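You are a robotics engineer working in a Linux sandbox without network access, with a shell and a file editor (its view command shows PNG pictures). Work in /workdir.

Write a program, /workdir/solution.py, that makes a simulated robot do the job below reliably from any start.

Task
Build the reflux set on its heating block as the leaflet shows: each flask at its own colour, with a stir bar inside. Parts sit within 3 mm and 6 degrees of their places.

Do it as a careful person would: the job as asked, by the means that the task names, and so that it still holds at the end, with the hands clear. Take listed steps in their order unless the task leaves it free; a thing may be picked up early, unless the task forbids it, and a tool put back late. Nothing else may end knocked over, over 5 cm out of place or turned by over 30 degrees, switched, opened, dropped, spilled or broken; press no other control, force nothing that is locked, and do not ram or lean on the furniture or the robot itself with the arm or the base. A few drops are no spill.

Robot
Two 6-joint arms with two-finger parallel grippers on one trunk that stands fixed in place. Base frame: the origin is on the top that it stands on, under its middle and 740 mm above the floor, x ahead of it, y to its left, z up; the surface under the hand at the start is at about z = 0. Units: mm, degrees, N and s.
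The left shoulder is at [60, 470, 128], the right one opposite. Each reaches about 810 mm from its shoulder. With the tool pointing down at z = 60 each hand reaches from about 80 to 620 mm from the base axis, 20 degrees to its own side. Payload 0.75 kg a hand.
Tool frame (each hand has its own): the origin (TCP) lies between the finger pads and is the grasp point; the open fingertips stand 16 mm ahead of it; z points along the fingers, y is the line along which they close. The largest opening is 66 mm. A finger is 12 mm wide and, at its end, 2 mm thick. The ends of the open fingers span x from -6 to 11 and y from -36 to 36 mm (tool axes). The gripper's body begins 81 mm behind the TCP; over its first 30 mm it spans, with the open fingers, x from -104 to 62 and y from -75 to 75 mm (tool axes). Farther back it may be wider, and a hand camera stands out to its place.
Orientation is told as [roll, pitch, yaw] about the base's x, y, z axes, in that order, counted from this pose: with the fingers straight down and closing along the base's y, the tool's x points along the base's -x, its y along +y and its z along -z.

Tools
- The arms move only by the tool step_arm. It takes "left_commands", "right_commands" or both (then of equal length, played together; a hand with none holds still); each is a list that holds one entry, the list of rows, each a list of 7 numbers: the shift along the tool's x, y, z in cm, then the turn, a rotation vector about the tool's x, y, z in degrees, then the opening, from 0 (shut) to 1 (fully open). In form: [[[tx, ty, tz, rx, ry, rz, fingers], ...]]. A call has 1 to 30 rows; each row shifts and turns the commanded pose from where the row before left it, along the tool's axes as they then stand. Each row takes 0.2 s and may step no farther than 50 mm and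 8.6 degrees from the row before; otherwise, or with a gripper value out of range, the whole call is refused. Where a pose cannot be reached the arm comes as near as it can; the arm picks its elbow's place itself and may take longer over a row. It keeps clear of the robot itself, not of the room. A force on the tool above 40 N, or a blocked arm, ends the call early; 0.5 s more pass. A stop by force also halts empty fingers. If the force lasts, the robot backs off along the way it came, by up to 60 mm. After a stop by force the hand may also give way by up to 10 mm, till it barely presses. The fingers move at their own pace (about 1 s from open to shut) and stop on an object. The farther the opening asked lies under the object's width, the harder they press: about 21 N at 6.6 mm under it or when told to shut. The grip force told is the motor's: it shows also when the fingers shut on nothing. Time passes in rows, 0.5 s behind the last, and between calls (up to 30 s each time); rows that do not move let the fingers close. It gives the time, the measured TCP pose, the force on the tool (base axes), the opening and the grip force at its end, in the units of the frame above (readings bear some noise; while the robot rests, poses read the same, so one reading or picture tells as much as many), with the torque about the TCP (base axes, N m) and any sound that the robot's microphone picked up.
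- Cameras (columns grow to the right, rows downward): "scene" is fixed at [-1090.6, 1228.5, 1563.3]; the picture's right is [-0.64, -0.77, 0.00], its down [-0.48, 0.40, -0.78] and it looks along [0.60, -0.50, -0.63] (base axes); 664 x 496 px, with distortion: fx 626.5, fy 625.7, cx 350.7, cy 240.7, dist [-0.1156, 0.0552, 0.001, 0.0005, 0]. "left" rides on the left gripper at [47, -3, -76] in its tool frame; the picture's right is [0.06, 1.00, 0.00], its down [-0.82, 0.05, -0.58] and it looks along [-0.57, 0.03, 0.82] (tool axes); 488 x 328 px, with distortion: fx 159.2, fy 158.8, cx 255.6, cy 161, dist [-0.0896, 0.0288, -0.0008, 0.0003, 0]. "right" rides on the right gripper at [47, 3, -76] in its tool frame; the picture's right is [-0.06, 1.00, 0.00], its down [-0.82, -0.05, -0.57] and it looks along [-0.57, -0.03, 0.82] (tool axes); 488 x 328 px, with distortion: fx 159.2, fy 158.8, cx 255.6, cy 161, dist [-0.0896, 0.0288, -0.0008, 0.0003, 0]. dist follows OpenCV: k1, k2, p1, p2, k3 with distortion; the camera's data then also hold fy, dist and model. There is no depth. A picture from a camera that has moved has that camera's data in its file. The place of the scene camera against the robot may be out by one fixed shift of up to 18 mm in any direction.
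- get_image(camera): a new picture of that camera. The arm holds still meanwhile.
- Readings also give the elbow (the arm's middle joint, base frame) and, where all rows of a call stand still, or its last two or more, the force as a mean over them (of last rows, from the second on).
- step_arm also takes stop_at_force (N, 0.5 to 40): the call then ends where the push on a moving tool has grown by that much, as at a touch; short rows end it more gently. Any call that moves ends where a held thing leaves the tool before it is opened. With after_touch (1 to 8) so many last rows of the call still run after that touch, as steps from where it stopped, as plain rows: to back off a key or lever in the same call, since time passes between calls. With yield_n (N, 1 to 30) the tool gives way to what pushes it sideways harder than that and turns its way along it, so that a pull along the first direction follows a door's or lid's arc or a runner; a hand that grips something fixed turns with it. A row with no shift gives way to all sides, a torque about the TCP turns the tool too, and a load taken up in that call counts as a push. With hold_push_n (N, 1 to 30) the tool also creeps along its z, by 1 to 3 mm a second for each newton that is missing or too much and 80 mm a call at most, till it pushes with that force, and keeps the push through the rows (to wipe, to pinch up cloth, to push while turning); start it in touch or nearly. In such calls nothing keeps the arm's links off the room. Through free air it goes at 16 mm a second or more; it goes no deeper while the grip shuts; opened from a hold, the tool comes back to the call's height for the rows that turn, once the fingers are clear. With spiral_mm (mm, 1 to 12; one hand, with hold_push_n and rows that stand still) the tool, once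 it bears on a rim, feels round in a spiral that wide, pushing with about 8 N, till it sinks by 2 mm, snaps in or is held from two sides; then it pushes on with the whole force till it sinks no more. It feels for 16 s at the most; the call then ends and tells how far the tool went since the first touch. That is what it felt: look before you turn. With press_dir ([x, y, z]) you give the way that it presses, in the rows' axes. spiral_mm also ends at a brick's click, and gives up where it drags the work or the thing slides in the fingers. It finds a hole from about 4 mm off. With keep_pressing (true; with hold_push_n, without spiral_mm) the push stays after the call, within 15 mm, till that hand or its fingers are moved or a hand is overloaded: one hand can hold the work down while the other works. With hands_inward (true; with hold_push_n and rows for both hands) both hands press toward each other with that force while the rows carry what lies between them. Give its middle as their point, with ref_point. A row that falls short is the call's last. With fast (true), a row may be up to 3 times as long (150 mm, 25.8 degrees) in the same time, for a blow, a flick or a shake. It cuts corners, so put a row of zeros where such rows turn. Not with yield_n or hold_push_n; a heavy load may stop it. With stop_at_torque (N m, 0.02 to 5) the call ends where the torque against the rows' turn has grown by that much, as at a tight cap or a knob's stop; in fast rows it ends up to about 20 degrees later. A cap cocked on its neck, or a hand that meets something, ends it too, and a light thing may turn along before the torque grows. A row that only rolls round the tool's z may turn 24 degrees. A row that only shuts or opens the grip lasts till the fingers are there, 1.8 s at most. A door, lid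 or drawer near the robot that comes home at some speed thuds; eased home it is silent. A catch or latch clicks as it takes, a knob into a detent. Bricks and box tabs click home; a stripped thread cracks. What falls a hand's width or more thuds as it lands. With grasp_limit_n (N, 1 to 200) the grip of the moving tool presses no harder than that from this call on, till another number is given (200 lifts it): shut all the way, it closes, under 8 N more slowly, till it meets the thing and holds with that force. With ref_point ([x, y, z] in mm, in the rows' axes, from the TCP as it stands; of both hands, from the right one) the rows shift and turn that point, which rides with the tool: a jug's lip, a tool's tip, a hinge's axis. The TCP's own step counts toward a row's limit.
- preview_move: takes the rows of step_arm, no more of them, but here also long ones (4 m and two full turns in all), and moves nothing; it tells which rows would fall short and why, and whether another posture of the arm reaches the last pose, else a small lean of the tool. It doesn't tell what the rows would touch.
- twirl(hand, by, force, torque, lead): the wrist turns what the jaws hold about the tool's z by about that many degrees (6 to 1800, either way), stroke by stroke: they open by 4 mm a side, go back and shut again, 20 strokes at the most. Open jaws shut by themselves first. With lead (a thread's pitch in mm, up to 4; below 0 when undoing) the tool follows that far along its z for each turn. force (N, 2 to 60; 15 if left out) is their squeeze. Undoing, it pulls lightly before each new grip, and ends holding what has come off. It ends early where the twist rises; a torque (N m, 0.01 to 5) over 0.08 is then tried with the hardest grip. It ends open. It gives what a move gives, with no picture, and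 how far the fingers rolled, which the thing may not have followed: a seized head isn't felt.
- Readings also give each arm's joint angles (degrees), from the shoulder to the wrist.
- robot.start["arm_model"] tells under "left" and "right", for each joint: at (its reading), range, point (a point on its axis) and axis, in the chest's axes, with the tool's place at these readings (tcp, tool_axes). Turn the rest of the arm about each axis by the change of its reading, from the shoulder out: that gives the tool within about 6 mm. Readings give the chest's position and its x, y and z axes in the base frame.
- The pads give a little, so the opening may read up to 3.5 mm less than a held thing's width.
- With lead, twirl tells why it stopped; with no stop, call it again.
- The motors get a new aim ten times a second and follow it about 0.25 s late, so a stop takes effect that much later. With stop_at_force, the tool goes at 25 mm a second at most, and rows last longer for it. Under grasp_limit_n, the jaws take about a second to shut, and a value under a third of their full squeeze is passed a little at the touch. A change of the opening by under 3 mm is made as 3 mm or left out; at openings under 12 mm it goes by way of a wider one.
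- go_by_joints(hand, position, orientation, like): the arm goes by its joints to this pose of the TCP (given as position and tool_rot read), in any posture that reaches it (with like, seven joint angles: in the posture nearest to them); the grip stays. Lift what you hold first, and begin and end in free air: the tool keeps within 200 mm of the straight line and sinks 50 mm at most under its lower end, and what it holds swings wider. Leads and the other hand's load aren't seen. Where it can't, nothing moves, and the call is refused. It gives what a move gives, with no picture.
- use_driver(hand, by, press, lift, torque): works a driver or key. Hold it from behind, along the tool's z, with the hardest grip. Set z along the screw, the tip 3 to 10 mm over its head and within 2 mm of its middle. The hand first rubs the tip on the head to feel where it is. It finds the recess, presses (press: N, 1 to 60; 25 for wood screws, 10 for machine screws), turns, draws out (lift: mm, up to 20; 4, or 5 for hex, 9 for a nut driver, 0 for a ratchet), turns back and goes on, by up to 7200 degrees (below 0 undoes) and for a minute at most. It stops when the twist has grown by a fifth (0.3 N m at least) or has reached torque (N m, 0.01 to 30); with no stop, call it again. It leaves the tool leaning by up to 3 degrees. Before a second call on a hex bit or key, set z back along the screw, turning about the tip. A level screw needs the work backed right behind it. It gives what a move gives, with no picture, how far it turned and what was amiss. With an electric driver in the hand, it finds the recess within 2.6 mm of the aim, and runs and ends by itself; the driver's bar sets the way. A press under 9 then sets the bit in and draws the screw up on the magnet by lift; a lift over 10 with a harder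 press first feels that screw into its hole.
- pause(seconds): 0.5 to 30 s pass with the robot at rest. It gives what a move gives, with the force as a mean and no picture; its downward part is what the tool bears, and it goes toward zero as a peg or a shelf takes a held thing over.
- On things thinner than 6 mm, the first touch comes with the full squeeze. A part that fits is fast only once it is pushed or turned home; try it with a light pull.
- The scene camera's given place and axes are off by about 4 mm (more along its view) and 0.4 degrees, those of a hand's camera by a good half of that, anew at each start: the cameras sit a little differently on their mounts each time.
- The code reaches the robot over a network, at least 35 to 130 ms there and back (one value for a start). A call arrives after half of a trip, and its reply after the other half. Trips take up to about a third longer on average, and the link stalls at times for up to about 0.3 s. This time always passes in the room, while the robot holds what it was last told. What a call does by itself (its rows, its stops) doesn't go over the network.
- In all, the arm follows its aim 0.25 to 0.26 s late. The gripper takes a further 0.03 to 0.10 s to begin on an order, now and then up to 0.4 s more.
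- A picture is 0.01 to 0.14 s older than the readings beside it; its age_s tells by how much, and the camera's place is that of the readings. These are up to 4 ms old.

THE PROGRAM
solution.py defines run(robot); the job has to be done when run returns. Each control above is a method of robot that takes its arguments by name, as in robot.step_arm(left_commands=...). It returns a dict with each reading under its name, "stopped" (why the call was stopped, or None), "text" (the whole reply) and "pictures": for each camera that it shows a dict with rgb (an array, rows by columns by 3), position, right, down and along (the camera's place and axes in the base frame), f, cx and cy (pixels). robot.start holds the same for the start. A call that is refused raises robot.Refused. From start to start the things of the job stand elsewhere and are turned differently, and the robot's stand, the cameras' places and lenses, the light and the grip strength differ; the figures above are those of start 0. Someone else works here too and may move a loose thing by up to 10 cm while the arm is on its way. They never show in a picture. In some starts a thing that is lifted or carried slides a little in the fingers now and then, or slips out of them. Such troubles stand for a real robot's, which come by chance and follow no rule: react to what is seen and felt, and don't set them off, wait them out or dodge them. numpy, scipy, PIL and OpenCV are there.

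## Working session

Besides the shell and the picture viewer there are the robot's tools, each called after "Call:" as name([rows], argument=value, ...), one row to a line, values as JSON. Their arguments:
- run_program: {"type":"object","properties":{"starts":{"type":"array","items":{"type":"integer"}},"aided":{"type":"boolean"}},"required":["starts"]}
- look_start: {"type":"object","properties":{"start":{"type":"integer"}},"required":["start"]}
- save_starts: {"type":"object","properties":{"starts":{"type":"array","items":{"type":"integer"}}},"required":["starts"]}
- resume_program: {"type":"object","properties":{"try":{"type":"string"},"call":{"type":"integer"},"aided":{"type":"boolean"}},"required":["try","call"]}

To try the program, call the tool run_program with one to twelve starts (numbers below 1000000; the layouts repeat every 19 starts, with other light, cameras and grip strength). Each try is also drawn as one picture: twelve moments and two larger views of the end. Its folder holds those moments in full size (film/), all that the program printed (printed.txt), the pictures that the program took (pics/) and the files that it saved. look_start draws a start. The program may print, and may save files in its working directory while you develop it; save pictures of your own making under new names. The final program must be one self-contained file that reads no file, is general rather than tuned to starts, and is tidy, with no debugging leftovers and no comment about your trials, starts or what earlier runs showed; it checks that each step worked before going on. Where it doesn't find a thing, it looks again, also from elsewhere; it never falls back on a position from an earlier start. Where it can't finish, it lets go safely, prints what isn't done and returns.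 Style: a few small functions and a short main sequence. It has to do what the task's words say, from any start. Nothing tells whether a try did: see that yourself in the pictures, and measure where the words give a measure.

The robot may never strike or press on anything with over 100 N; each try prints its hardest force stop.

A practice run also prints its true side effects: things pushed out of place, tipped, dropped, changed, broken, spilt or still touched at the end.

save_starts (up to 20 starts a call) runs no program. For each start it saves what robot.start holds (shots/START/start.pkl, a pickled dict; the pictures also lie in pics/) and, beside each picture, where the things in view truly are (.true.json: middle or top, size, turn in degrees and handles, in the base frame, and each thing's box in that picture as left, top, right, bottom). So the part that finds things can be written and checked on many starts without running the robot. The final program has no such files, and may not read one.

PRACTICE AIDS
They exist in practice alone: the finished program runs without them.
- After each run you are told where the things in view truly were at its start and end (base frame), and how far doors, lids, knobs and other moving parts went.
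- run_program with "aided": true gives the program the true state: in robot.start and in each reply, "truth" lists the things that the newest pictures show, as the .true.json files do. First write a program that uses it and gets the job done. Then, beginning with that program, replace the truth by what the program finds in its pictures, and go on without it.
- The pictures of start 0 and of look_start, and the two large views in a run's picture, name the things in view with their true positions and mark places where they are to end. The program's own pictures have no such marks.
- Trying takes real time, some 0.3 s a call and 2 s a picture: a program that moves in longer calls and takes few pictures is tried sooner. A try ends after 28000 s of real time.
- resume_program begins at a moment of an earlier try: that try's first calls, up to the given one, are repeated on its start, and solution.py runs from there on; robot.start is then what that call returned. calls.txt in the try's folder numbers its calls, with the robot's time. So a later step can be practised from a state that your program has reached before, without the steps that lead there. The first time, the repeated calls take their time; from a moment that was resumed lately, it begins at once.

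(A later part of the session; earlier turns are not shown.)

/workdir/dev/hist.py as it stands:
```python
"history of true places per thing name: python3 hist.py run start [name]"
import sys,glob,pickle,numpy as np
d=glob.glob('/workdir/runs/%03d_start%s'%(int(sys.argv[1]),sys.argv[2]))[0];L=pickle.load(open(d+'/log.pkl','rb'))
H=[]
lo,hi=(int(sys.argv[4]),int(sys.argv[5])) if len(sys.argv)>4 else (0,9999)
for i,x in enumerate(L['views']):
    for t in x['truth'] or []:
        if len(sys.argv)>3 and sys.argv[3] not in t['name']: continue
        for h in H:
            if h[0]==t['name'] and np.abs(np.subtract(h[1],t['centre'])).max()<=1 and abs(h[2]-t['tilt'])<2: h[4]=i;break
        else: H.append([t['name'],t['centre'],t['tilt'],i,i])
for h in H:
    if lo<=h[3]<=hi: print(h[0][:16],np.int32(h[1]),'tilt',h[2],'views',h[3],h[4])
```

Call:
run_program(starts=[228,230,231,234,235,236,240,241,243,244,245,246], aided=true)

```text
start 228: the program ran to its end; ended at 1250 s after 764 calls; force stops 0; side effects: none; picture: runs/018_start228/film.png
truly, at the start (base frame, mm): red-banded flask middle [363.0, 362.0, 34.0], turned 108.0 degrees; short stir bar middle [231.0, 376.0, 4.0], turned -156.0 degrees; air condenser middle [388.0, -200.0, 70.0], turned -96.0 degrees; guard tube middle [266.0, -178.0, 34.0], turned -111.0 degrees; blue-banded flask middle [285.0, 516.0, 34.0], turned 126.0 degrees; short stir bar middle [312.0, 271.0, 4.0], turned -27.0 degrees; air condenser middle [382.0, -255.0, 70.0], turned -96.0 degrees; guard tube middle [400.0, 67.0, 34.0], turned 143.0 degrees; green-banded flask middle [381.0, 147.0, 34.0], turned -126.0 degrees; short stir bar middle [74.0, 218.0, 4.0], turned -118.0 degrees; air condenser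 middle [376.0, -309.0, 70.0], turned -96.0 degrees; guard tube middle [281.0, -356.0, 34.0], turned 161.0 degrees; dial thermometer middle [367.0, -86.0, 9.0], turned -94.0 degrees; condenser stand middle [382.0, -255.0, 15.0], turned -96.0 degrees; guard tube stand middle [218.0, -240.0, 17.0], turned -90.0 degrees; reflux leaflet middle [568.0, 124.0, 133.0], turned -86.0 degrees
truly, at the end (base frame, mm): red-banded flask middle [259.0, 131.0, 81.0], turned 93.0 degrees; air condenser middle [259.0, 131.0, 155.0], turned 1.0 degrees; guard tube middle [257.0, -6.0, 229.0], turned -59.0 degrees; blue-banded flask middle [259.0, 63.0, 81.0], turned -8.0 degrees; air condenser middle [259.0, 63.0, 155.0], turned 6.0 degrees; guard tube middle [259.0, 63.0, 229.0], turned 156.0 degrees; green-banded flask middle [257.0, -6.0, 81.0], turned -144.0 degrees; air condenser middle [257.0, -6.0, 155.0], turned -97.0 degrees; guard tube middle [259.0, 131.0, 229.0], turned -47.0 degrees; dial thermometer middle [258.0, -58.0, 69.0], turned -122.0 degrees; guard tube stand middle [218.0, -240.0, 17.0], turned -90.0 degrees; condenser stand middle [382.0, -255.0, 15.0], turned -96.0 degrees; stir bar stand middle [123.0, 216.0, 7.0], turned -116.0 degrees
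0.3
   place 0.2 [-0.41  0.7  -0.58] [ 54.  25.  59.  50.  75. -71.] view 202
   host 0.69 moved [-0.24  0.14 -0.01] side 0.68 off [ 0.56  0.28 -0.09] from [-124.18 -175.53   34.6 ]
   grip2 0.58 [-1.27 -0.73 -2.05] 1.4 slid 0.61 [-1.35 -0.7  -2.55] 1.8
   left [0.92 1.54 2.2  0.  ]
   inspect 0.69 foot [ 0.34  1.38 -0.42] tilt 1.4
1172 guard tube right [ 265.08 -179.06   34.56] view 211 call 713
   measure 0.59 moved [ 0.07  0.01 -0.65]
   grasp 1.2 w 22/48 lean 35 [ 0.58 -0.02 -0.82] view 213
   last 0.86 err [-0.01  0.13 -0.37] [-0.36 -0.    0.3 ] gap 20.6
   grip1 0.44 [-1.6   0.03  1.17] -1.3 slid 0.67 [-1.86  0.04  3.1 ] 1.4
   place 0.3 [ 0.43  0.36 -0.83] [ 74.   9.  73. -19.  70.  36.] view 215
   host 0.73 moved [ 0.01  0.27 -0.15] side 0.70 off [-0.14 -0.04 -0.28] from [-71.23 199.33 -51.89]
   grip2 0.61 [ 2.3  -0.61 -2.74] 0.6
   left [1.28 0.63 0.18 0.  ]
   inspect 0.67 foot [ 0.15  0.93 -0.6 ] tilt 1.0
The reflux set is built.
END t 1250.4 views 224 calls 764 real 776

start 230: the program ran to its end; ended at 1478 s after 921 calls; force stops 0; side effects: none; picture: runs/018_start230/film.png
truly, at the start (base frame, mm): red-banded flask middle [362.0, 335.0, 34.0], turned -96.0 degrees; short stir bar middle [258.0, 390.0, 18.0], turned -90.0 degrees; air condenser middle [469.0, -59.0, 70.0], turned -111.0 degrees; guard tube middle [212.0, -252.0, 34.0], turned -54.0 degrees; blue-banded flask middle [438.0, 425.0, 34.0], turned -60.0 degrees; short stir bar middle [113.0, 282.0, 4.0], turned -174.0 degrees; air condenser middle [449.0, -110.0, 70.0], turned -111.0 degrees; guard tube middle [475.0, 91.0, 34.0], turned -42.0 degrees; green-banded flask middle [473.0, 175.0, 34.0], turned 73.0 degrees; short stir bar middle [155.0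, 121.0, 4.0], turned 110.0 degrees; air condenser middle [429.0, -161.0, 70.0], turned -111.0 degrees; guard tube middle [241.0, -144.0, 34.0], turned 93.0 degrees; dial thermometer middle [381.0, -88.0, 9.0], turned 1.0 degrees; guard tube stand middle [286.0, -241.0, 17.0], turned -84.0 degrees; condenser stand middle [449.0, -110.0, 15.0], turned -111.0 degrees; stir bar stand middle [258.0, 350.0, 7.0], turned -90.0 degrees
truly, at the end (base frame, mm): red-banded flask middle [308.0, 179.0, 81.0], turned -101.0 degrees; air condenser middle [308.0, 179.0, 155.0], turned 171.0 degrees; guard tube middle [307.0, 112.0, 229.0], turned 35.0 degrees; blue-banded flask middle [307.0, 112.0, 81.0], turned -113.0 degrees; air condenser middle [309.0, 45.0, 155.0], turned -77.0 degrees; guard tube middle [309.0, 45.0, 229.0], turned -8.0 degrees; green-banded flask middle [309.0, 45.0, 81.0], turned 38.0 degrees; air condenser middle [308.0, 112.0, 155.0], turned -118.0 degrees; guard tube middle [308.0, 179.0, 229.0], turned -156.0 degrees; dial thermometer middle [308.0, -8.0, 69.0], turned -167.0 degrees; stir bar stand middle [258.0, 351.0, 7.0], turned -90.0 degrees; guard tube stand middle [286.0, -241.0, 17.0], turned -84.0 degrees
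.58] 4.2
   place 0.5 [ 0.53  0.63 -0.57] [ 73.  24.  61. -28.  45.  34.] view 267
   host 0.60 moved [-0.19  0.1   0.04] side 0.69 off [ 1.4   0.89 -1.04] from [-134.79  170.95   48.81]
   grip2 0.46 [ 2.39  0.17 -1.01] -0.2 slid 0.46 [ 2.44  0.15 -1.  ] -0.2
   left [1.81 1.36 1.03 0.  ]
   inspect 0.66 foot [ 1.36  1.2  -0.37] tilt 1.9
1396 guard tube right [476.54  99.98  34.15] view 276 call 867
   measure 0.67 moved [-0.97 -0.3  -0.34]
   grasp 0.5 w 22/48 lean 55 [ 0.22  0.79 -0.57] view 278
   last 0.78 err [ 0.   -1.43 -0.16] [-0.13 -0.7   0.62] gap 20.6
   grip1 0.42 [-0.39 -0.11  0.02] 0.3 slid 0.51 [-0.37 -0.26  0.97] 4.2
   place 0.2 [-0.28  0.77 -0.58] [ 50.  24.  61.  49.  69. -67.] view 280
   host 0.66 moved [0.17 0.15 0.52] side 0.78 off [ 0.56  0.4  -0.61] from [-143.64 -153.97   59.77]
   grip2 0.68 [-0.29 -0.85 -2.28] 0.5
   left [0.45 1.06 0.87 0.  ]
   inspect 0.62 foot [1.62 1.43 0.59] tilt 3.1
The reflux set is built.
END t 1478.0 views 289 calls 921 real 875

start 231: the program ran to its end; ended at 1213 s after 792 calls; force stops 0; side effects: none; picture: runs/018_start231/film.png
truly, at the start (base frame, mm): red-banded flask middle [452.0, 269.0, 34.0], turned -56.0 degrees; short stir bar middle [137.0, 324.0, 4.0], turned -168.0 degrees; air condenser middle [419.0, -150.0, 70.0], turned -121.0 degrees; guard tube middle [352.0, -327.0, 34.0], turned -28.0 degrees; blue-banded flask middle [375.0, 370.0, 34.0], turned -124.0 degrees; short stir bar middle [388.0, 234.0, 4.0], turned -89.0 degrees; air condenser middle [390.0, -197.0, 70.0], turned -121.0 degrees; guard tube middle [240.0, -306.0, 34.0], turned 110.0 degrees; green-banded flask middle [372.0, 300.0, 34.0], turned -74.0 degrees; short stir bar middle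 [202.0, 231.0, 4.0], turned 25.0 degrees; air condenser middle [362.0, -245.0, 70.0], turned -121.0 degrees; guard tube middle [439.0, -36.0, 34.0], turned 134.0 degrees; dial thermometer middle [198.0, -103.0, 9.0], turned -85.0 degrees; guard tube stand middle [268.0, -190.0, 17.0], turned -90.0 degrees; condenser stand middle [390.0, -197.0, 15.0], turned -121.0 degrees; stir bar stand middle [258.0, 350.0, 7.0], turned -90.0 degrees
truly, at the end (base frame, mm): red-banded flask middle [308.0, 180.0, 81.0], turned -90.0 degrees; air condenser middle [309.0, 112.0, 155.0], turned -38.0 degrees; guard tube middle [309.0, 180.0, 229.0], turned 107.0 degrees; blue-banded flask middle [309.0, 112.0, 81.0], turned -118.0 degrees; air condenser middle [307.0, 43.0, 155.0], turned -139.0 degrees; guard tube middle [307.0, 43.0, 229.0], turned -112.0 degrees; green-banded flask middle [307.0, 43.0, 81.0], turned -76.0 degrees; air condenser middle [309.0, 180.0, 155.0], turned -154.0 degrees; guard tube middle [309.0, 112.0, 229.0], turned 125.0 degrees; dial thermometer middle [308.0, -8.0, 69.0], turned 162.0 degrees; stir bar stand middle [258.0, 350.0, 7.0], turned -90.0 degrees; guard tube stand middle [268.0, -190.0, 17.0], turned -90.0 degrees; condenser stand middle [390.0, -197.0, 15.0], turned -121.0 degrees
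0.82] 0.4 slid 0.67 [0.84 0.19 1.13] 6.8
   place 0.3 [-0.14  0.8  -0.58] [ 56.  30.  51.  41.  61. -52.] view 211
   host 0.63 moved [-0.05 -0.35 -0.12] side 0.64 off [ 0.32  0.48 -0.38] from [-152.81  170.88  -15.75]
   grip2 0.60 [ 0.58 -0.33 -0.92] -1.3 slid 0.62 [ 0.7  -0.35 -1.43] -0.5
   left [-1.71  1.77  0.32  0.  ]
   inspect 0.70 foot [0.36 1.12 0.32] tilt 1.9
1137 guard tube right [ 237.11 -308.75   34.93] view 220 call 742
   measure 0.62 moved [ 0.18 -0.44 -0.48]
   grasp 1.4 w 22/48 lean 35 [-0.06 -0.57 -0.82] view 222
   last 0.68 err [ 0.73 -1.71  0.06] [ 0.14 -0.05  0.07] gap 20.8
   grip1 0.81 [ 0.24 -0.19  0.42] 0.5
   place 0.5 [ 0.44  0.37 -0.81] [ 70.  22.  54. -18.  73.  31.] view 224
   host 0.74 moved [0.21 0.11 0.22] side 0.62 off [-0.16 -0.21  0.43] from [-72.72 204.41 -44.37]
   grip2 0.63 [ 0.66 -0.04 -1.1 ] -1.9
   left [1.71 0.49 3.18 0.  ]
   inspect 0.65 foot [0.57 0.61 1.21] tilt 1.3
The reflux set is built.
END t 1213.1 views 233 calls 792 real 789

start 234: the program ran to its end; ended at 1233 s after 774 calls; force stops 0; side effects: none; picture: runs/018_start234/film.png
truly, at the start (base frame, mm): red-banded flask middle [325.0, 372.0, 34.0], turned -98.0 degrees; short stir bar middle [216.0, 366.0, 4.0], turned -21.0 degrees; air condenser middle [318.0, -169.0, 70.0], turned -95.0 degrees; guard tube middle [398.0, -279.0, 34.0], turned -104.0 degrees; blue-banded flask middle [366.0, 293.0, 34.0], turned 74.0 degrees; short stir bar middle [117.0, 223.0, 18.0], turned -94.0 degrees; air condenser middle [314.0, -224.0, 70.0], turned -95.0 degrees; guard tube middle [129.0, -322.0, 34.0], turned 139.0 degrees; green-banded flask middle [290.0, 259.0, 34.0], turned 73.0 degrees; short stir bar middle [237.0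, 230.0, 4.0], turned -48.0 degrees; air condenser middle [310.0, -279.0, 70.0], turned -95.0 degrees; guard tube middle [343.0, -52.0, 34.0], turned 150.0 degrees; dial thermometer middle [401.0, -197.0, 9.0], turned 147.0 degrees; condenser stand middle [314.0, -224.0, 15.0], turned -95.0 degrees; reflux leaflet middle [529.0, 116.0, 133.0], turned -97.0 degrees; guard tube stand middle [218.0, -240.0, 17.0], turned -90.0 degrees
truly, at the end (base frame, mm): red-banded flask middle [259.0, 130.0, 81.0], turned -97.0 degrees; air condenser middle [259.0, 131.0, 155.0], turned -5.0 degrees; guard tube middle [259.0, 130.0, 229.0], turned -123.0 degrees; blue-banded flask middle [258.0, 63.0, 81.0], turned 52.0 degrees; air condenser middle [259.0, -7.0, 155.0], turned -1.0 degrees; guard tube middle [258.0, 63.0, 229.0], turned -127.0 degrees; green-banded flask middle [259.0, -7.0, 81.0], turned 102.0 degrees; air condenser middle [258.0, 63.0, 155.0], turned -108.0 degrees; guard tube middle [259.0, -7.0, 229.0], turned 118.0 degrees; dial thermometer middle [258.0, -58.0, 69.0], turned 101.0 degrees; guard tube stand middle [218.0, -240.0, 17.0], turned -90.0 degrees; condenser stand middle [316.0, -222.0, 15.0], turned -94.0 degrees; stir bar stand middle [117.0, 223.0, 7.0], turned -94.0 degrees
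  0.63] [-0.56 -0.37  0.48] gap 20.5
   grip1 0.60 [-0.47 -0.14  0.14] 0.3
   place 0.4 [ 0.63  0.53 -0.57] [ 81.  13.  78. -43.  51.  57.] view 210
   host 0.52 moved [ 0.27 -0.09  0.37] side 0.86 off [ 0.16 -1.04 -0.99] from [-151.95  162.7   -17.55]
   grip2 0.66 [ 1.76  0.12 -3.24] 0.9
   left [0.48 2.62 1.59 0.  ]
   inspect 0.58 foot [0.47 1.28 0.65] tilt 2.5
1160 guard tube right [340.65 -57.73  33.21] view 219 call 728
   measure 0.56 moved [0.2  1.15 0.55]
   grasp 1.5 w 22/48 lean 25 [-0.42  0.05 -0.91] view 221
   last 0.60 err [ 0.05  0.13 -0.32] [ 0.15  0.14 -0.22] gap 20.7
   grip1 0.68 [ 0.71  0.32 -1.13] 1.3
   place 0.2 [-0.34  0.29 -0.9 ] [ 56.  31.  37.  28. 107. -74.] view 223
   host 0.76 moved [-0.24 -0.05 -0.07] side 0.65 off [-0.52  0.33 -0.1 ] from [ -64.27 -202.48  -53.72]
   grip2 0.63 [ 0.41 -0.26 -0.18] 0.6
   left [ 1.71 -0.17  0.83  0.  ]
   inspect 0.53 foot [-0.46  0.86  0.32] tilt 1.1
The reflux set is built.
END t 1232.6 views 232 calls 774 real 763

start 235: the program ran to its end; ended at 1229 s after 774 calls; force stops 0; side effects: none; picture: runs/018_start235/film.png
truly, at the start (base frame, mm): red-banded flask middle [402.0, 303.0, 34.0], turned -85.0 degrees; short stir bar middle [150.0, 351.0, 4.0], turned 23.0 degrees; air condenser middle [362.0, -209.0, 70.0], turned -79.0 degrees; guard tube middle [182.0, -242.0, 34.0], turned -40.0 degrees; blue-banded flask middle [231.0, 397.0, 34.0], turned 96.0 degrees; short stir bar middle [168.0, 214.0, 18.0], turned -72.0 degrees; air condenser middle [373.0, -263.0, 70.0], turned -79.0 degrees; guard tube middle [278.0, -156.0, 34.0], turned 159.0 degrees; green-banded flask middle [414.0, 156.0, 34.0], turned 34.0 degrees; short stir bar middle [412.0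, 79.0, 4.0], turned -33.0 degrees; air condenser middle [383.0, -317.0, 70.0], turned -79.0 degrees; guard tube middle [448.0, -223.0, 34.0], turned 163.0 degrees; dial thermometer middle [484.0, -175.0, 9.0], turned -89.0 degrees; condenser stand middle [373.0, -263.0, 15.0], turned -79.0 degrees; guard tube stand middle [268.0, -290.0, 17.0], turned -90.0 degrees; stir bar stand middle [168.0, 214.0, 7.0], turned -72.0 degrees
truly, at the end (base frame, mm): red-banded flask middle [308.0, 81.0, 81.0], turned -90.0 degrees; air condenser middle [308.0, 81.0, 155.0], turned 3.0 degrees; guard tube middle [309.0, 11.0, 229.0], turned 16.0 degrees; blue-banded flask middle [309.0, 11.0, 81.0], turned 141.0 degrees; air condenser middle [309.0, -56.0, 155.0], turned -31.0 degrees; guard tube middle [309.0, -56.0, 229.0], turned 159.0 degrees; green-banded flask middle [309.0, -56.0, 81.0], turned -13.0 degrees; air condenser middle [309.0, 11.0, 155.0], turned -95.0 degrees; guard tube middle [308.0, 81.0, 229.0], turned 175.0 degrees; dial thermometer middle [308.0, -108.0, 69.0], turned 92.0 degrees; guard tube stand middle [268.0, -290.0, 17.0], turned -90.0 degrees; condenser stand middle [372.0, -264.0, 15.0], turned -79.0 degrees; stir bar stand middle [167.0, 216.0, 7.0], turned -72.0 degrees
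-0.56] [ 76.  10.  83. -48.  53.  63.] view 202
   host 0.54 moved [-0.12  0.18  0.28] side 0.72 off [-0.24 -0.2  -0.14] from [-91.32 198.88  -6.65]
   grip2 0.56 [-0.49  1.04 -1.37] -0.6 slid 0.61 [-0.55  0.99 -1.3 ] -1.2
   left [1.78 2.19 1.55 0.  ]
   inspect 0.66 foot [1.49 1.19 0.01] tilt 2.1
1153 guard tube right [ 274.41 -158.73   33.49] view 211 call 723
   measure 0.66 moved [0.23 0.72 0.99]
   grasp 0.9 w 22/48 lean 45 [ 0.    0.71 -0.71] view 213
   last 0.73 err [-0.49 -0.35 -0.37] [ 0.03 -0.51  0.25] gap 20.5
   grip1 0.57 [-0.41 -0.09  0.23] 0.2 slid 0.66 [-0.42 -0.1  -0.19] 0.7
   place 0.3 [-0.    0.7  -0.71] [ 47.   1.  88.  34.  60. -52.] view 215
   host 0.67 moved [-0.37  0.19 -0.12] side 0.82 off [-0.31 -1.   -0.1 ] from [-153.11  167.37  -30.14]
   grip2 0.58 [ 0.38 -0.01 -1.33] 0.6 slid 0.60 [ 0.11  0.05 -0.67] -2.5
   left [0.66 3.17 1.08 0.  ]
   inspect 0.69 foot [-0.82  2.43 -0.44] tilt 2.5
The reflux set is built.
END t 1229.3 views 224 calls 774 real 795

start 236: the program ran to its end; ended at 1313 s after 781 calls; force stops 0; side effects: none; picture: runs/018_start236/film.png
truly, at the start (base frame, mm): red-banded flask middle [360.0, 284.0, 34.0], turned -63.0 degrees; short stir bar middle [219.0, 329.0, 4.0], turned -176.0 degrees; air condenser middle [258.0, -169.0, 70.0], turned -78.0 degrees; guard tube middle [-38.0, -134.0, 11.0], turned 104.0 degrees; blue-banded flask middle [278.0, 342.0, 34.0], turned -85.0 degrees; short stir bar middle [236.0, 215.0, 4.0], turned -123.0 degrees; air condenser middle [270.0, -223.0, 70.0], turned -78.0 degrees; guard tube middle [339.0, -66.0, 34.0], turned 33.0 degrees; green-banded flask middle [368.0, 90.0, 34.0], turned -119.0 degrees; short stir bar middle [75.0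, 198.0, 4.0], turned -168.0 degrees; air condenser middle [281.0, -277.0, 70.0], turned -78.0 degrees; guard tube middle [350.0, -166.0, 34.0], turned 2.0 degrees; dial thermometer middle [323.0, -345.0, 9.0], turned -12.0 degrees; reflux leaflet middle [546.0, 1.0, 133.0], turned -86.0 degrees; condenser stand middle [270.0, -223.0, 15.0], turned -78.0 degrees; stir bar stand middle [158.0, 300.0, 7.0], turned -90.0 degrees
truly, at the end (base frame, mm): air condenser middle [209.0, 130.0, 155.0], turned 19.0 degrees; guard tube middle [209.0, 62.0, 229.0], turned -109.0 degrees; blue-banded flask middle [209.0, 61.0, 81.0], turned 172.0 degrees; air condenser middle [207.0, -6.0, 155.0], turned -25.0 degrees; guard tube middle [207.0, -6.0, 229.0], turned 46.0 degrees; green-banded flask middle [207.0, -6.0, 81.0], turned -142.0 degrees; air condenser middle [209.0, 62.0, 155.0], turned -106.0 degrees; guard tube middle [209.0, 130.0, 229.0], turned 8.0 degrees; dial thermometer middle [208.0, -58.0, 69.0], turned 143.0 degrees; stir bar stand middle [158.0, 300.0, 7.0], turned -90.0 degrees; condenser stand middle [270.0, -225.0, 15.0], turned -78.0 degrees; guard tube stand middle [54.0, -200.0, 17.0], turned -76.0 degrees
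grip1 0.65 [-0.52 -0.15  0.51] -0.2
   place 0.4 [ 0.4   0.7  -0.59] [ 80.   6.  86. -25.  39.  33.] view 208
   host 0.65 moved [-0.25 -0.2   0.18] side 0.79 off [-0.31 -0.15  0.21] from [-128.31  181.32   32.59]
   grip2 0.57 [-0.53 -0.25 -1.  ] -1.0 slid 0.57 [-0.66 -0.22 -1.22] -0.6
   left [1.11 0.31 0.69 0.  ]
   inspect 0.68 foot [ 0.83  0.34 -0.56] tilt 0.9
1234 guard tube right [340.44 -65.83  33.98] view 217 call 730
   measure 0.64 moved [0.24 0.75 0.67]
   grasp 0.4 w 22/48 lean 55 [-0.37  0.73 -0.58] view 219
   last 0.72 err [ 0.12 -0.23  0.69] [ 0.21 -0.24  0.64] gap 20.5
   grip1 0.64 [-0.31  0.09  0.18] 0.2
   place 0.2 [-0.53  0.63 -0.57] [ 52.  12.  79.  55.  80. -84.] view 221
   host 0.69 moved [-0.38  0.08  0.2 ] side 0.71 off [ 0.47 -0.55 -0.32] from [-169.87 -149.67   10.43]
   grip2 0.70 [-0.93 -0.44 -0.45] 0.1
   left [-1.06  1.9   1.22  0.  ]
   inspect 0.68 foot [ 0.41  2.14 -0.29] tilt 2.7
The reflux set is built.
END t 1313.1 views 230 calls 781 real 809

start 240: the program ran to its end; ended at 1287 s after 806 calls; force stops 0; side effects: none; picture: runs/018_start240/film.png
truly, at the start (base frame, mm): red-banded flask middle [347.0, 339.0, 34.0], turned -96.0 degrees; short stir bar middle [402.0, 435.0, 4.0], turned 117.0 degrees; air condenser middle [393.0, -112.0, 70.0], turned -94.0 degrees; guard tube middle [426.0, -39.0, 34.0], turned -98.0 degrees; blue-banded flask middle [308.0, 513.0, 34.0], turned -42.0 degrees; short stir bar middle [114.0, 305.0, 4.0], turned 50.0 degrees; air condenser middle [389.0, -167.0, 70.0], turned -94.0 degrees; guard tube middle [315.0, -193.0, 34.0], turned 25.0 degrees; green-banded flask middle [426.0, 206.0, 34.0], turned -25.0 degrees; short stir bar middle [99.0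, 207.0, 4.0], turned 42.0 degrees; air condenser middle [385.0, -222.0, 70.0], turned -94.0 degrees; guard tube middle [461.0, -144.0, 34.0], turned -62.0 degrees; dial thermometer middle [212.0, -291.0, 39.0], turned 164.0 degrees; stir bar stand middle [258.0, 350.0, 7.0], turned -90.0 degrees; condenser stand middle [389.0, -167.0, 15.0], turned -94.0 degrees; guard tube stand middle [163.0, -207.0, 17.0], turned -62.0 degrees
truly, at the end (base frame, mm): red-banded flask middle [307.0, 181.0, 81.0], turned -88.0 degrees; air condenser middle [307.0, 181.0, 155.0], turned 19.0 degrees; guard tube middle [307.0, 44.0, 229.0], turned -91.0 degrees; blue-banded flask middle [309.0, 113.0, 81.0], turned -175.0 degrees; air condenser middle [309.0, 113.0, 155.0], turned -14.0 degrees; guard tube middle [307.0, 181.0, 229.0], turned 163.0 degrees; green-banded flask middle [307.0, 44.0, 81.0], turned -46.0 degrees; air condenser middle [307.0, 44.0, 155.0], turned -112.0 degrees; guard tube middle [309.0, 113.0, 229.0], turned -59.0 degrees; dial thermometer middle [308.0, -8.0, 69.0], turned 121.0 degrees; stir bar stand middle [258.0, 350.0, 7.0], turned -90.0 degrees; guard tube stand middle [163.0, -207.0, 17.0], turned -62.0 degrees; condenser stand middle [389.0, -167.0, 15.0], turned -94.0 degrees; reflux leaflet middle [605.0, 224.0, 133.0], turned -99.0 degrees
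 0.13 0.34] 0.5 slid 0.56 [0.48 0.15 1.93] 6.3
   place 0.4 [-0.14  0.81 -0.57] [ 56.  32.  49.  41.  61. -52.] view 211
   host 0.66 moved [-0.02  0.28 -0.16] side 0.64 off [ 0.71 -0.13  0.4 ] from [-134.75 -171.42   51.46]
   grip2 0.69 [ 0.62 -0.92 -1.13] 0.3
   left [0.93 0.49 0.64 0.  ]
   inspect 0.70 foot [ 0.73  1.33 -0.74] tilt 1.4
1202 guard tube right [432.3  -38.64  33.32] view 220 call 753
   measure 0.65 moved [-0.1  -0.06  0.19]
   grasp 0.5 w 22/48 lean 55 [-0.02  0.82 -0.57] view 222
   last 0.74 err [1.2  1.21 0.15] [ 0.17 -0.43 -0.31] gap 20.5
   grip1 0.58 [-0.53  0.08  0.07] -0.1 slid 0.67 [-0.42  0.1  -0.77] 2.8
   place 0.2 [-0.14  0.8  -0.58] [ 51.  18.  70.  46.  59. -62.] view 224
   host 0.65 moved [0.15 0.02 0.01] side 0.61 off [ 0.35 -0.24  0.8 ] from [-133.41 -168.85   51.14]
   grip2 0.72 [ 1.58 -1.1  -0.22] 1.5
   left [0.58 2.03 1.58 0.  ]
   inspect 0.71 foot [0.79 1.34 0.26] tilt 1.3
The reflux set is built.
END t 1286.8 views 233 calls 806 real 811

start 241: the program ran to its end; ended at 1184 s after 760 calls; force stops 0; side effects: none; picture: runs/018_start241/film.png
truly, at the start (base frame, mm): red-banded flask middle [338.0, 257.0, 34.0], turned 3.0 degrees; short stir bar middle [381.0, 318.0, 4.0], turned -4.0 degrees; air condenser middle [313.0, -190.0, 70.0], turned -79.0 degrees; guard tube middle [376.0, 15.0, 11.0], turned 88.0 degrees; blue-banded flask middle [317.0, 460.0, 34.0], turned 88.0 degrees; short stir bar middle [304.0, 297.0, 4.0], turned -100.0 degrees; air condenser middle [323.0, -244.0, 70.0], turned -79.0 degrees; guard tube middle [335.0, -90.0, 34.0], turned 175.0 degrees; green-banded flask middle [383.0, 135.0, 34.0], turned -115.0 degrees; short stir bar middle [150.0, 152.0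, 4.0], turned 162.0 degrees; air condenser middle [334.0, -298.0, 70.0], turned -79.0 degrees; guard tube middle [419.0, -263.0, 34.0], turned -117.0 degrees; dial thermometer middle [61.0, -270.0, 9.0], turned -138.0 degrees; condenser stand middle [323.0, -244.0, 15.0], turned -79.0 degrees; stir bar stand middle [208.0, 300.0, 7.0], turned -90.0 degrees; reflux leaflet middle [623.0, 2.0, 133.0], turned -92.0 degrees
truly, at the end (base frame, mm): red-banded flask middle [257.0, 130.0, 81.0], turned 2.0 degrees; air condenser middle [257.0, 130.0, 155.0], turned 4.0 degrees; guard tube middle [258.0, -6.0, 229.0], turned -119.0 degrees; blue-banded flask middle [259.0, 63.0, 81.0], turned -36.0 degrees; air condenser middle [258.0, -6.0, 155.0], turned 4.0 degrees; guard tube middle [257.0, 130.0, 229.0], turned 148.0 degrees; green-banded flask middle [259.0, -6.0, 81.0], turned -128.0 degrees; air condenser middle [259.0, 63.0, 155.0], turned -105.0 degrees; guard tube middle [259.0, 63.0, 229.0], turned -24.0 degrees; dial thermometer middle [258.0, -58.0, 69.0], turned 91.0 degrees; stir bar stand middle [208.0, 300.0, 7.0], turned -90.0 degrees; condenser stand middle [323.0, -244.0, 15.0], turned -79.0 degrees; guard tube stand middle [99.0, -233.0, 17.0], turned -60.0 degrees
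 slid 0.77 [-0.64 -0.29  0.98] 5.7
   place 0.3 [ 0.62  0.52 -0.59] [ 81.  15.  74. -41.  53.  55.] view 201
   host 0.62 moved [-0.09 -0.21  0.16] side 0.82 off [ 0.51  0.18 -1.64] from [-149.34  162.51  -19.91]
   grip2 0.68 [-0.2   0.07 -3.03] 0.9
   left [2.22 2.51 2.3  0.  ]
   inspect 0.66 foot [ 0.54 -0.26 -0.65] tilt 0.1
1106 guard tube right [373.36  17.85   9.93] view 210 call 711
   measure 0.55 moved [ 1.33 -1.23  0.28]
   grasp 2.1 w 22/48 lean 95 [ 0.07 -0.   -1.  ] view 212
   last 0.82 err [-0.39  1.11 -0.01] [-0.55  0.08 -0.09] gap 20.5
   grip1 0.62 [-0.09 -0.48  0.76] -0.5
   place 0.6 [-0.76  0.64  0.08] [  43.   30.   78.   93.   98. -107.] view 214
   host 0.00 moved [0. 0. 0.] side 0.73 off [ 0.26 -0.2  -1.25] from [-124.75 -162.8    86.29]
   grip2 0.54 [ 1.26 -0.02 -0.55] -0.1 slid 0.52 [ 1.36 -0.02 -0.02] -0.6
   left [-0.04  0.87 -0.09  0.  ]
   inspect 0.56 foot [-0.67  1.16 -0.88] tilt 0.7
The reflux set is built.
END t 1183.8 views 223 calls 760 real 766

start 243: the program ran to its end; ended at 1210 s after 777 calls; force stops 0; side effects: none; picture: runs/018_start243/film.png
truly, at the start (base frame, mm): red-banded flask middle [349.0, 300.0, 34.0], turned -126.0 degrees; short stir bar middle [180.0, 371.0, 18.0], turned -63.0 degrees; air condenser middle [344.0, -172.0, 70.0], turned -94.0 degrees; guard tube middle [272.0, -174.0, 34.0], turned 130.0 degrees; blue-banded flask middle [374.0, 402.0, 34.0], turned -171.0 degrees; short stir bar middle [291.0, 237.0, 4.0], turned -43.0 degrees; air condenser middle [340.0, -227.0, 70.0], turned -94.0 degrees; guard tube middle [268.0, -221.0, 11.0], turned -90.0 degrees; green-banded flask middle [385.0, 82.0, 34.0], turned 94.0 degrees; short stir bar middle [138.0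, 110.0, 4.0], turned -70.0 degrees; air condenser middle [336.0, -282.0, 70.0], turned -94.0 degrees; guard tube middle [353.0, -86.0, 34.0], turned 16.0 degrees; dial thermometer middle [141.0, -268.0, 9.0], turned -18.0 degrees; condenser stand middle [340.0, -227.0, 15.0], turned -94.0 degrees; reflux leaflet middle [542.0, 118.0, 133.0], turned -87.0 degrees; guard tube stand middle [218.0, -240.0, 17.0], turned -90.0 degrees
truly, at the end (base frame, mm): red-banded flask middle [259.0, 130.0, 81.0], turned -131.0 degrees; air condenser middle [259.0, 129.0, 155.0], turned -8.0 degrees; guard tube middle [258.0, 63.0, 229.0], turned -162.0 degrees; blue-banded flask middle [258.0, 63.0, 81.0], turned 92.0 degrees; air condenser middle [258.0, 63.0, 155.0], turned -13.0 degrees; guard tube middle [259.0, -6.0, 229.0], turned 8.0 degrees; green-banded flask middle [259.0, -6.0, 81.0], turned 67.0 degrees; short stir bar middle [260.0, 60.0, 54.0], turned 29.0 degrees; air condenser middle [259.0, -6.0, 155.0], turned -113.0 degrees; guard tube middle [259.0, 129.0, 229.0], turned -3.0 degrees; dial thermometer middle [258.0, -58.0, 69.0], turned 175.0 degrees; stir bar stand middle [198.0, 335.0, 7.0], turned -63.0 degrees; guard tube stand middle [217.0, -238.0, 17.0], turned -93.0 degrees; condenser stand middle [340.0, -224.0, 15.0], turned -95.0 degrees
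52 0.23 0.18] gap 20.5
   grip1 0.60 [-1.27  0.21  0.41] -0.8
   place 0.4 [ 0.36  0.43 -0.82] [ 74.  23.  52. -14.  73.  25.] view 209
   host 0.81 moved [-0.01  0.29  0.1 ] side 0.70 off [ 1.08  0.58 -0.84] from [-142.7   168.44   -2.7 ]
   grip2 0.64 [ 0.96 -0.94 -1.83] 0.3
   left [ 0.05 -0.13 -0.58  0.  ]
   inspect 0.65 foot [-1.08  1.53  0.44] tilt 1.4
1134 guard tube right [ 278.51 -217.3     9.92] view 218 call 728
   measure 0.56 moved [-1.23  0.12  0.21]
   grasp 1.0 w 22/48 lean 65 [-0.44 -0.   -0.9 ] view 220
   last 0.76 err [ 0.12 -0.73 -0.69] [ 0.26 -1.03  0.01] gap 20.5
   grip1 0.65 [-0.78  0.26 -1.32] 1.1
   place 0.3 [-0.31  0.85 -0.42] [ 48.   7.  92.  66.  61. -87.] view 222
   host 0.62 moved [ 0.04 -0.14  0.49] side 0.84 off [ 0.98 -0.36 -0.28] from [-128.32 -162.68   85.09]
   grip2 0.65 [ 0.63  0.14 -1.41] 0.5
   left [-1.14  2.07  0.53  0.  ]
   inspect 0.58 foot [-0.22  1.96  0.78] tilt 2.6
The reflux set is built.
END t 1210.3 views 231 calls 777 real 794

start 244: the program ran to its end; ended at 2304 s after 1448 calls; force stops 0; side effects: none; picture: runs/018_start244/film.png
truly, at the start (base frame, mm): red-banded flask middle [336.0, 388.0, 34.0], turned -66.0 degrees; short stir bar middle [121.0, 267.0, 4.0], turned -170.0 degrees; air condenser middle [453.0, -74.0, 70.0], turned -93.0 degrees; guard tube middle [281.0, -189.0, 11.0], turned -130.0 degrees; blue-banded flask middle [325.0, 461.0, 34.0], turned -156.0 degrees; short stir bar middle [121.0, 320.0, 4.0], turned 47.0 degrees; air condenser middle [450.0, -129.0, 70.0], turned -93.0 degrees; guard tube middle [413.0, -323.0, 34.0], turned -65.0 degrees; green-banded flask middle [439.0, 179.0, 34.0], turned -67.0 degrees; short stir bar middle [275.0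, 246.0, 4.0], turned -51.0 degrees; air condenser middle [448.0, -184.0, 70.0], turned -93.0 degrees; guard tube middle [453.0, -290.0, 34.0], turned 8.0 degrees; condenser stand middle [450.0, -129.0, 15.0], turned -93.0 degrees; stir bar stand middle [258.0, 350.0, 7.0], turned -90.0 degrees; guard tube stand middle [168.0, -208.0, 17.0], turned -124.0 degrees; reflux leaflet middle [634.0, -2.0, 133.0], turned -95.0 degrees
truly, at the end (base frame, mm): red-banded flask middle [308.0, 179.0, 81.0], turned -55.0 degrees; short stir bar middle [314.0, 176.0, 61.0], turned 110.0 degrees; air condenser middle [453.0, -74.0, 70.0], turned -93.0 degrees; guard tube middle [281.0, -189.0, 11.0], turned -130.0 degrees; blue-banded flask middle [309.0, 111.0, 81.0], turned 91.0 degrees; air condenser middle [450.0, -129.0, 70.0], turned -93.0 degrees; guard tube middle [413.0, -323.0, 34.0], turned -65.0 degrees; green-banded flask middle [309.0, 43.0, 81.0], turned -83.0 degrees; air condenser middle [448.0, -184.0, 70.0], turned -93.0 degrees; guard tube middle [453.0, -290.0, 34.0], turned 8.0 degrees; dial thermometer middle [37.0, -270.0, 9.0], turned 88.0 degrees; stir bar stand middle [258.0, 350.0, 7.0], turned -90.0 degrees; guard tube stand middle [168.0, -208.0, 17.0], turned -124.0 degrees
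stir bar is no longer where it was.
Trying again, since no stir bar was found.
  loose stir bar [264.77 311.4   17.63] 0 0.42
1962 stir bar left [264.77 311.4   17.63] view 529 call 1240
   measure 0.25 moved [-0.79 -0.01  0.53]
   again 0.30 moved [-0.83 -0.07  0.79]
Trying again, since the stir bar is no longer where it was.
  loose stir bar [467.5  -35.35   1.93] 90 0.62
2114 stir bar right [467.5  -35.35   1.93] view 575 call 1336
   measure 0.43 moved [ 2.33 -1.02  0.51]
   again 0.43 moved [ 2.33 -1.02  0.51]
Trying again, since the stir bar is no longer where it was.
  loose stir bar [263.71 351.87  17.43] 0 0.46
2284 stir bar left [263.71 351.87  17.43] view 625 call 1442
   measure 0.20 moved [ 0.27 -0.23  0.18]
   again 0.25 moved [ 0.32 -0.31  0.33]
Trying again, since the stir bar is no longer where it was.
Stopped, since a stir bar could not be built in.
Not built in: 1 x thermometer, 3 x condenser, 3 x guard tube, 1 x stir bar
END t 2303.9 views 627 calls 1448 real 1180

start 245: the program ran to its end; ended at 1419 s after 854 calls; force stops 0; side effects: none; picture: runs/018_start245/film.png
truly, at the start (base frame, mm): red-banded flask middle [348.0, 269.0, 34.0], turned 63.0 degrees; short stir bar middle [169.0, 366.0, 18.0], turned -95.0 degrees; air condenser middle [275.0, -209.0, 70.0], turned -91.0 degrees; guard tube middle [164.0, -124.0, 28.0], turned 131.0 degrees; blue-banded flask middle [302.0, 425.0, 34.0], turned 88.0 degrees; short stir bar middle [-15.0, 267.0, 4.0], turned 157.0 degrees; air condenser middle [274.0, -264.0, 70.0], turned -91.0 degrees; guard tube middle [287.0, -70.0, 34.0], turned -42.0 degrees; green-banded flask middle [321.0, 141.0, 34.0], turned 164.0 degrees; short stir bar middle [136.0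, 212.0, 4.0], turned 111.0 degrees; air condenser middle [273.0, -319.0, 70.0], turned -91.0 degrees; guard tube middle [282.0, 13.0, 34.0], turned -114.0 degrees; dial thermometer middle [331.0, -75.0, 9.0], turned 136.0 degrees; condenser stand middle [274.0, -264.0, 15.0], turned -91.0 degrees; guard tube stand middle [168.0, -240.0, 17.0], turned -90.0 degrees; reflux leaflet middle [556.0, 14.0, 133.0], turned -91.0 degrees
truly, at the end (base frame, mm): red-banded flask middle [208.0, 131.0, 81.0], turned 81.0 degrees; short stir bar middle [209.0, -3.0, 54.0], turned -139.0 degrees; air condenser middle [208.0, 131.0, 155.0], turned 34.0 degrees; guard tube middle [207.0, -4.0, 229.0], turned -140.0 degrees; blue-banded flask middle [209.0, 63.0, 81.0], turned -23.0 degrees; air condenser middle [209.0, 63.0, 155.0], turned 16.0 degrees; guard tube middle [208.0, 131.0, 229.0], turned -91.0 degrees; green-banded flask middle [207.0, -5.0, 81.0], turned 148.0 degrees; air condenser middle [207.0, -5.0, 155.0], turned -110.0 degrees; guard tube middle [209.0, 63.0, 229.0], turned -160.0 degrees; dial thermometer middle [208.0, -58.0, 69.0], turned -102.0 degrees; stir bar stand middle [166.0, 326.0, 7.0], turned -95.0 degrees; condenser stand middle [274.0, -264.0, 15.0], turned -91.0 degrees; guard tube stand middle [168.0, -240.0, 17.0], turned -90.0 degrees
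 slid 0.69 [ 0.12 -0.25  6.34] 4.5
   place 0.2 [-0.29  0.5  -0.82] [ 64.  28.  42.  28.  88. -51.] view 252
   host 0.80 moved [-0.12 -0.    0.04] side 0.77 off [-0.11  0.16  0.5 ] from [-130.14 -174.87   -3.39]
   grip2 0.62 [ 0.07 -0.24 -0.94] 0.6
   left [-1.12  0.36  0.18  0.  ]
   inspect 0.62 foot [0.07 0.91 0.27] tilt 1.8
1331 guard tube left [ 160.53 -127.8    27.48] view 261 call 806
   measure 0.71 moved [ 0.11 -0.18 -1.05]
   grasp 3.4 w 22/48 lean 55 [ 0.11 -0.2  -0.97] view 263
   last 0.72 err [ 1.71 -0.78  0.17] [-1.67 -0.21 -1.3 ] gap 20.5
   grip1 0.56 [ 0.66  0.   -0.3 ] 1.4 slid 0.67 [ 1.5   0.01 -1.31] 4.4
   place 0.4 [ 0.82  0.14 -0.56] [ 93.  34.  45. -58. 107.  88.] view 265
   host 0.62 moved [-0.07 -1.21  0.05] side 0.87 off [0.34 0.85 0.77] from [-108.21 -129.43   33.57]
   grip2 0.67 [ 1.17 -0.7  -1.58] 2.3
   left [-0.07  0.32  1.3   0.  ]
   inspect 0.67 foot [ 1.55 -1.42  0.29] tilt 2.3
The reflux set is built.
END t 1418.9 views 273 calls 854 real 845

start 246: the program ran to its end; ended at 1231 s after 762 calls; force stops 0; side effects: none; picture: runs/018_start246/film.png
truly, at the start (base frame, mm): red-banded flask middle [426.0, 260.0, 34.0], turned 132.0 degrees; short stir bar middle [371.0, 323.0, 4.0], turned 99.0 degrees; air condenser middle [339.0, -197.0, 70.0], turned -69.0 degrees; guard tube middle [394.0, 120.0, 34.0], turned 137.0 degrees; blue-banded flask middle [457.0, 424.0, 34.0], turned -32.0 degrees; short stir bar middle [148.0, 196.0, 4.0], turned -99.0 degrees; air condenser middle [359.0, -249.0, 70.0], turned -69.0 degrees; guard tube middle [239.0, -354.0, 34.0], turned 125.0 degrees; green-banded flask middle [334.0, 235.0, 34.0], turned -48.0 degrees; short stir bar middle [284.0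, 265.0, 4.0], turned -46.0 degrees; air condenser middle [378.0, -300.0, 70.0], turned -69.0 degrees; guard tube middle [397.0, -51.0, 34.0], turned 33.0 degrees; dial thermometer middle [330.0, -58.0, 9.0], turned 6.0 degrees; stir bar stand middle [208.0, 300.0, 7.0], turned -90.0 degrees; guard tube stand middle [222.0, -257.0, 17.0], turned -104.0 degrees; condenser stand middle [359.0, -249.0, 15.0], turned -69.0 degrees
truly, at the end (base frame, mm): red-banded flask middle [257.0, 131.0, 81.0], turned 98.0 degrees; air condenser middle [258.0, 63.0, 155.0], turned -8.0 degrees; guard tube middle [257.0, 130.0, 229.0], turned 110.0 degrees; blue-banded flask middle [258.0, 63.0, 81.0], turned -127.0 degrees; air condenser middle [259.0, -6.0, 155.0], turned -80.0 degrees; guard tube middle [258.0, 63.0, 229.0], turned 96.0 degrees; green-banded flask middle [259.0, -6.0, 81.0], turned -114.0 degrees; air condenser middle [257.0, 130.0, 155.0], turned -55.0 degrees; guard tube middle [259.0, -6.0, 229.0], turned 45.0 degrees; dial thermometer middle [258.0, -58.0, 69.0], turned 159.0 degrees; stir bar stand middle [208.0, 300.0, 7.0], turned -90.0 degrees; guard tube stand middle [222.0, -257.0, 17.0], turned -104.0 degrees; condenser stand middle [358.0, -249.0, 15.0], turned -69.0 degrees
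.5
   grip1 0.72 [ 0.23  0.13 -0.27] 1.1
   place 0.5 [-0.28  0.78 -0.56] [ 56.  19.  69.  49.  62. -66.] view 204
   host 0.65 moved [-0.21  0.51  0.21] side 0.74 off [ 0.49  0.03 -0.  ] from [-138.9  -159.76   67.89]
   grip2 0.70 [ 0.13 -0.66 -1.36] 0.9
   left [-1.13  2.73  1.4   0.  ]
   inspect 0.51 foot [0.15 1.71 0.39] tilt 2.1
1154 guard tube right [396.6  -49.59  34.46] view 213 call 711
   measure 0.56 moved [ 0.32  1.24 -0.48]
   grasp 0.4 w 22/48 lean 55 [-0.24  0.79 -0.57] view 215
   last 0.77 err [-0.79 -0.85 -0.28] [ 0.08 -0.66  0.45] gap 20.5
   grip1 0.58 [0.46 0.29 0.43] 0.2 slid 0.63 [ 0.64  0.38 -0.36] 3.1
   place 0.2 [-0.41  0.71 -0.58] [ 49.  13.  77.  53.  75. -79.] view 217
   host 0.63 moved [-0.44 -0.18  0.54] side 0.86 off [ 0.09  0.01 -0.47] from [-154.79 -162.81    2.06]
   grip2 0.63 [ 0.42 -0.81 -2.6 ] 2.2
   left [0.39 1.68 0.85 0.  ]
   inspect 0.51 foot [-0.14  1.18  0.84] tilt 1.5
The reflux set is built.
END t 1230.5 views 226 calls 762 real 777
```

```bash
cd /workdir; grep -H -E "Trying|!!|no side|gone|TAKEN" runs/018_*/printed.txt | grep -v 244 | cut -c15-200; echo; grep -n -v "^  loose" runs/018_start244/printed.txt | sed -n 22,75p | cut -c1-190; cd dev; python3 hist.py 18 244 "short stir"
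```

```text
230/printed.txt:!! 662.0 stopped in row 3 (left hand): the held thing left the tool; the commanded pose is now the measured one []
230/printed.txt:Trying again, since the stir bar is not seen in the flask.
230/printed.txt:  gone thermometer [385.44 -81.17   7.78]
231/printed.txt:   no side view
234/printed.txt:   last 0.15Trying again, since the stir bar is not in front of the fingers.
234/printed.txt:   grip1 0.20 [-0.15  0.07  0.08] -0.1 slid 0.77 [ 9.99 -0.55  8.54] -0.5 TAKEN
234/printed.txt:   grip2 0.29 [ 1.37 -0.15  1.42] -1.6 slid 0.62 [-1.71 -0.57 26.56] -13.6 TAKEN
235/printed.txt:   no side view
240/printed.txt:   grip1 0.38 [-2.29  0.19  1.8 ] -2.0 slid 0.73 [ 7.61 -0.36 14.36] -1.1 TAKEN
243/printed.txt:!! 623.7 None ["left hand out of reach, approached as far as the arm can: row 5 (row 5: the arm would meet the robot's body; short by 3.0 mm and 5.0 degrees)"]
243/printed.txt:   grip1 0.16 [-0.17  0.09  0.07] -0.1 slid 0.69 [18.52  0.03 10.68] 5.1 TAKEN
245/printed.txt:Trying again, since the red flask is no longer where it was.
245/printed.txt:!! 795.3 None ["left hand out of reach, approached as far as the arm can: row 3 (row 3: the arm would meet the robot's body; short by 4.0 mm and 5.0 degrees)"]

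32:   left [ 1.3  -0.73  0.03  0.  ]
33:   inspect 0.62 foot [ 1.56 -1.25  0.31] tilt 0.6
34:387 green flask left [445.86 180.92  32.84] view 87 call 236
35:   measure 0.10 moved [-2.45 -4.42 -2.64]
36:   again 0.12 moved [-18.34  -9.17   0.41]
37:Trying again, since the green flask is no longer where it was.
39:521 green flask left [426.56 121.02  32.66] view 133 call 330
40:   measure 0.67 moved [ 0.53 -0.35  0.1 ]
41:   grasp 0.2 w 19/45 lean 40 [ 0.02 -0.65 -0.76] view 135
42:   last 0.58 err [ 0.35 -1.18 -0.34] [ 0.04 -0.43  0.14] gap 17.9
43:   grip1 0.60 [ 0.94 -0.2  -0.31] 0.2
44:   place 0.1 [-0.22 -0.6  -0.77] [ 45.  15.  92.  42.  61. -82.] view 137
45:   host 0.79 moved [0.55 0.12 0.42] side 0.79 off [-0.87  0.18 -0.45] from [ -78.9  -148.83  -12.32]
46:   grip2 0.70 [-0.01 -1.2  -1.53] -1.1
47:   left [ 0.18 -2.74  0.78  0.  ]
48:   inspect 0.68 foot [ 1.77 -1.23 -0.38] tilt 0.1
49:602 stir bar left [127.99 268.46   4.47] view 146 call 380
50:   measure 0.84 moved [ 0.39 -0.2  -0.77]
51:   grasp 7.8 w 8/34 lean 85 [-0.19 -0.13 -0.97] view 148
52:   last 0.82 err [ 0.25 -0.01  0.42] [0.2  0.31 0.17] gap 6.2
53:   place 1.6 [ 1.   -0.   -0.08] [ 82.   8. 133. -94.  81. 142.] view 149
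54:!! 631.5 stopped in row 4 (left hand): the held thing left the tool; the commanded pose is now the measured one []
55:Trying again, since the left arm was stopped: stopped in row 4 (left hand): the held thing left the tool; the commanded pose is now the measured one.
57:764 stir bar left [184.36 149.77   5.02] view 193 call 490
58:   measure 1.00 moved [ 0.49 -0.25 -1.4 ]
59:   grasp 3.2 w 8/34 lean 75 [ 0.02 -0.25 -0.97] view 195
60:   last 0.85 err [-0.7  -0.31 -0.64] [-0.09 -0.44 -0.24] gap 6.5
61:   place 2.1 [ 0.95  0.17 -0.27] [ 80.   8. 123. -78.  80. 130.] view 196
62:   host 0.62 moved [-0.14 -0.43 -0.35] side 0.83 off [-0.41  1.4  -0.41] from [ -77.85 -196.21   50.05]
63:   grip2 0.64 [ 1.18 -0.06  0.41] -0.2
64:   left [-0.69  0.34  0.25  0.  ]
65:   shade 0.19 share 0.83
66:844 stir bar left [127.29 321.81   3.77] view 203 call 527
67:   measure 0.78 moved [ 0.43 -0.24 -0.06]
68:   again 0.78 moved [ 0.43 -0.24 -0.06]
69:   grasp 8.3 w 8/34 lean 105 [-0.18  0.17 -0.97] view 205
70:   last 0.93 err [ 0.   -0.02  0.52] [0.18 0.59 0.15] gap 6.6
71:   place 4.0 [ 0.96 -0.    0.27] [  82.   29.  119. -105.   99.  148.] view 206
72:   host 0.96 moved [ 0.61  0.12 -0.01] side 0.81 off [-0.91  1.09 -0.87] from [ -48.73 -198.96   65.04]
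73:   grip2 0.57 [-0.03 -0.25 -1.05] 0.8 slid 0.60 [-0.1  -0.41 -1.13] -0.1
74:   left [ 0.21  0.63 -0.06  0.  ]
75:   shade 0.27 share 0.74
76:929 stir bar left [281.35 247.68   3.93] view 213 call 570
77:   measure 0.79 moved [ 0.08 -0.18  0.1 ]
78:   again 0.80 moved [ 0.13 -0.13  0.12]
79:   grasp 12.2 w 8/16 lean 55 [-0.45 -0.35 -0.82] view 215
80:   last 0.53 err [-0.36 -0.04  0.32] [ 0.16 -0.25 -0.05] gap 6.5
81:   place 0.4 [-0.14 -0.8  -0.58] [ 41.   9. 105.  63.  52. -95.] view 216
82:!! 962.0 stopped in row 19 (left hand): the held thing left the tool; the commanded pose is now the measured one []
83:   shade 0.57 share 0.73
84:   shade 0.76 share 0.68
85:   shade 0.66 share 0.73
86:   shade 0.79 share 0.69
87:   shade 0.63 share 0.72
short stir bar [121 267   4] tilt 90 views 0 148
short stir bar [121 320   4] tilt 90 views 0 205
short stir bar [275 246   4] tilt 90 views 0 215
short stir bar [178 148   4] tilt 92 views 149 195
short stir bar [307 178 158] tilt 179 views 196 196
short stir bar [307 176 152] tilt 179 views 197 197
short stir bar [308 181 155] tilt 179 views 198 200
short stir bar [308 179 124] tilt 179 views 201 201
short stir bar [314 176  61] tilt 147 views 202 626
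short stir bar [307 110 153] tilt 179 views 206 206
short stir bar [309 111 158] tilt 179 views 207 207
short stir bar [308 110 156] tilt 179 views 208 210
short stir bar [310 112 124] tilt 179 views 211 211
short stir bar [306 109  54] tilt 90 views 212 626
short stir bar [293  84  67] tilt 90 views 216 626
```

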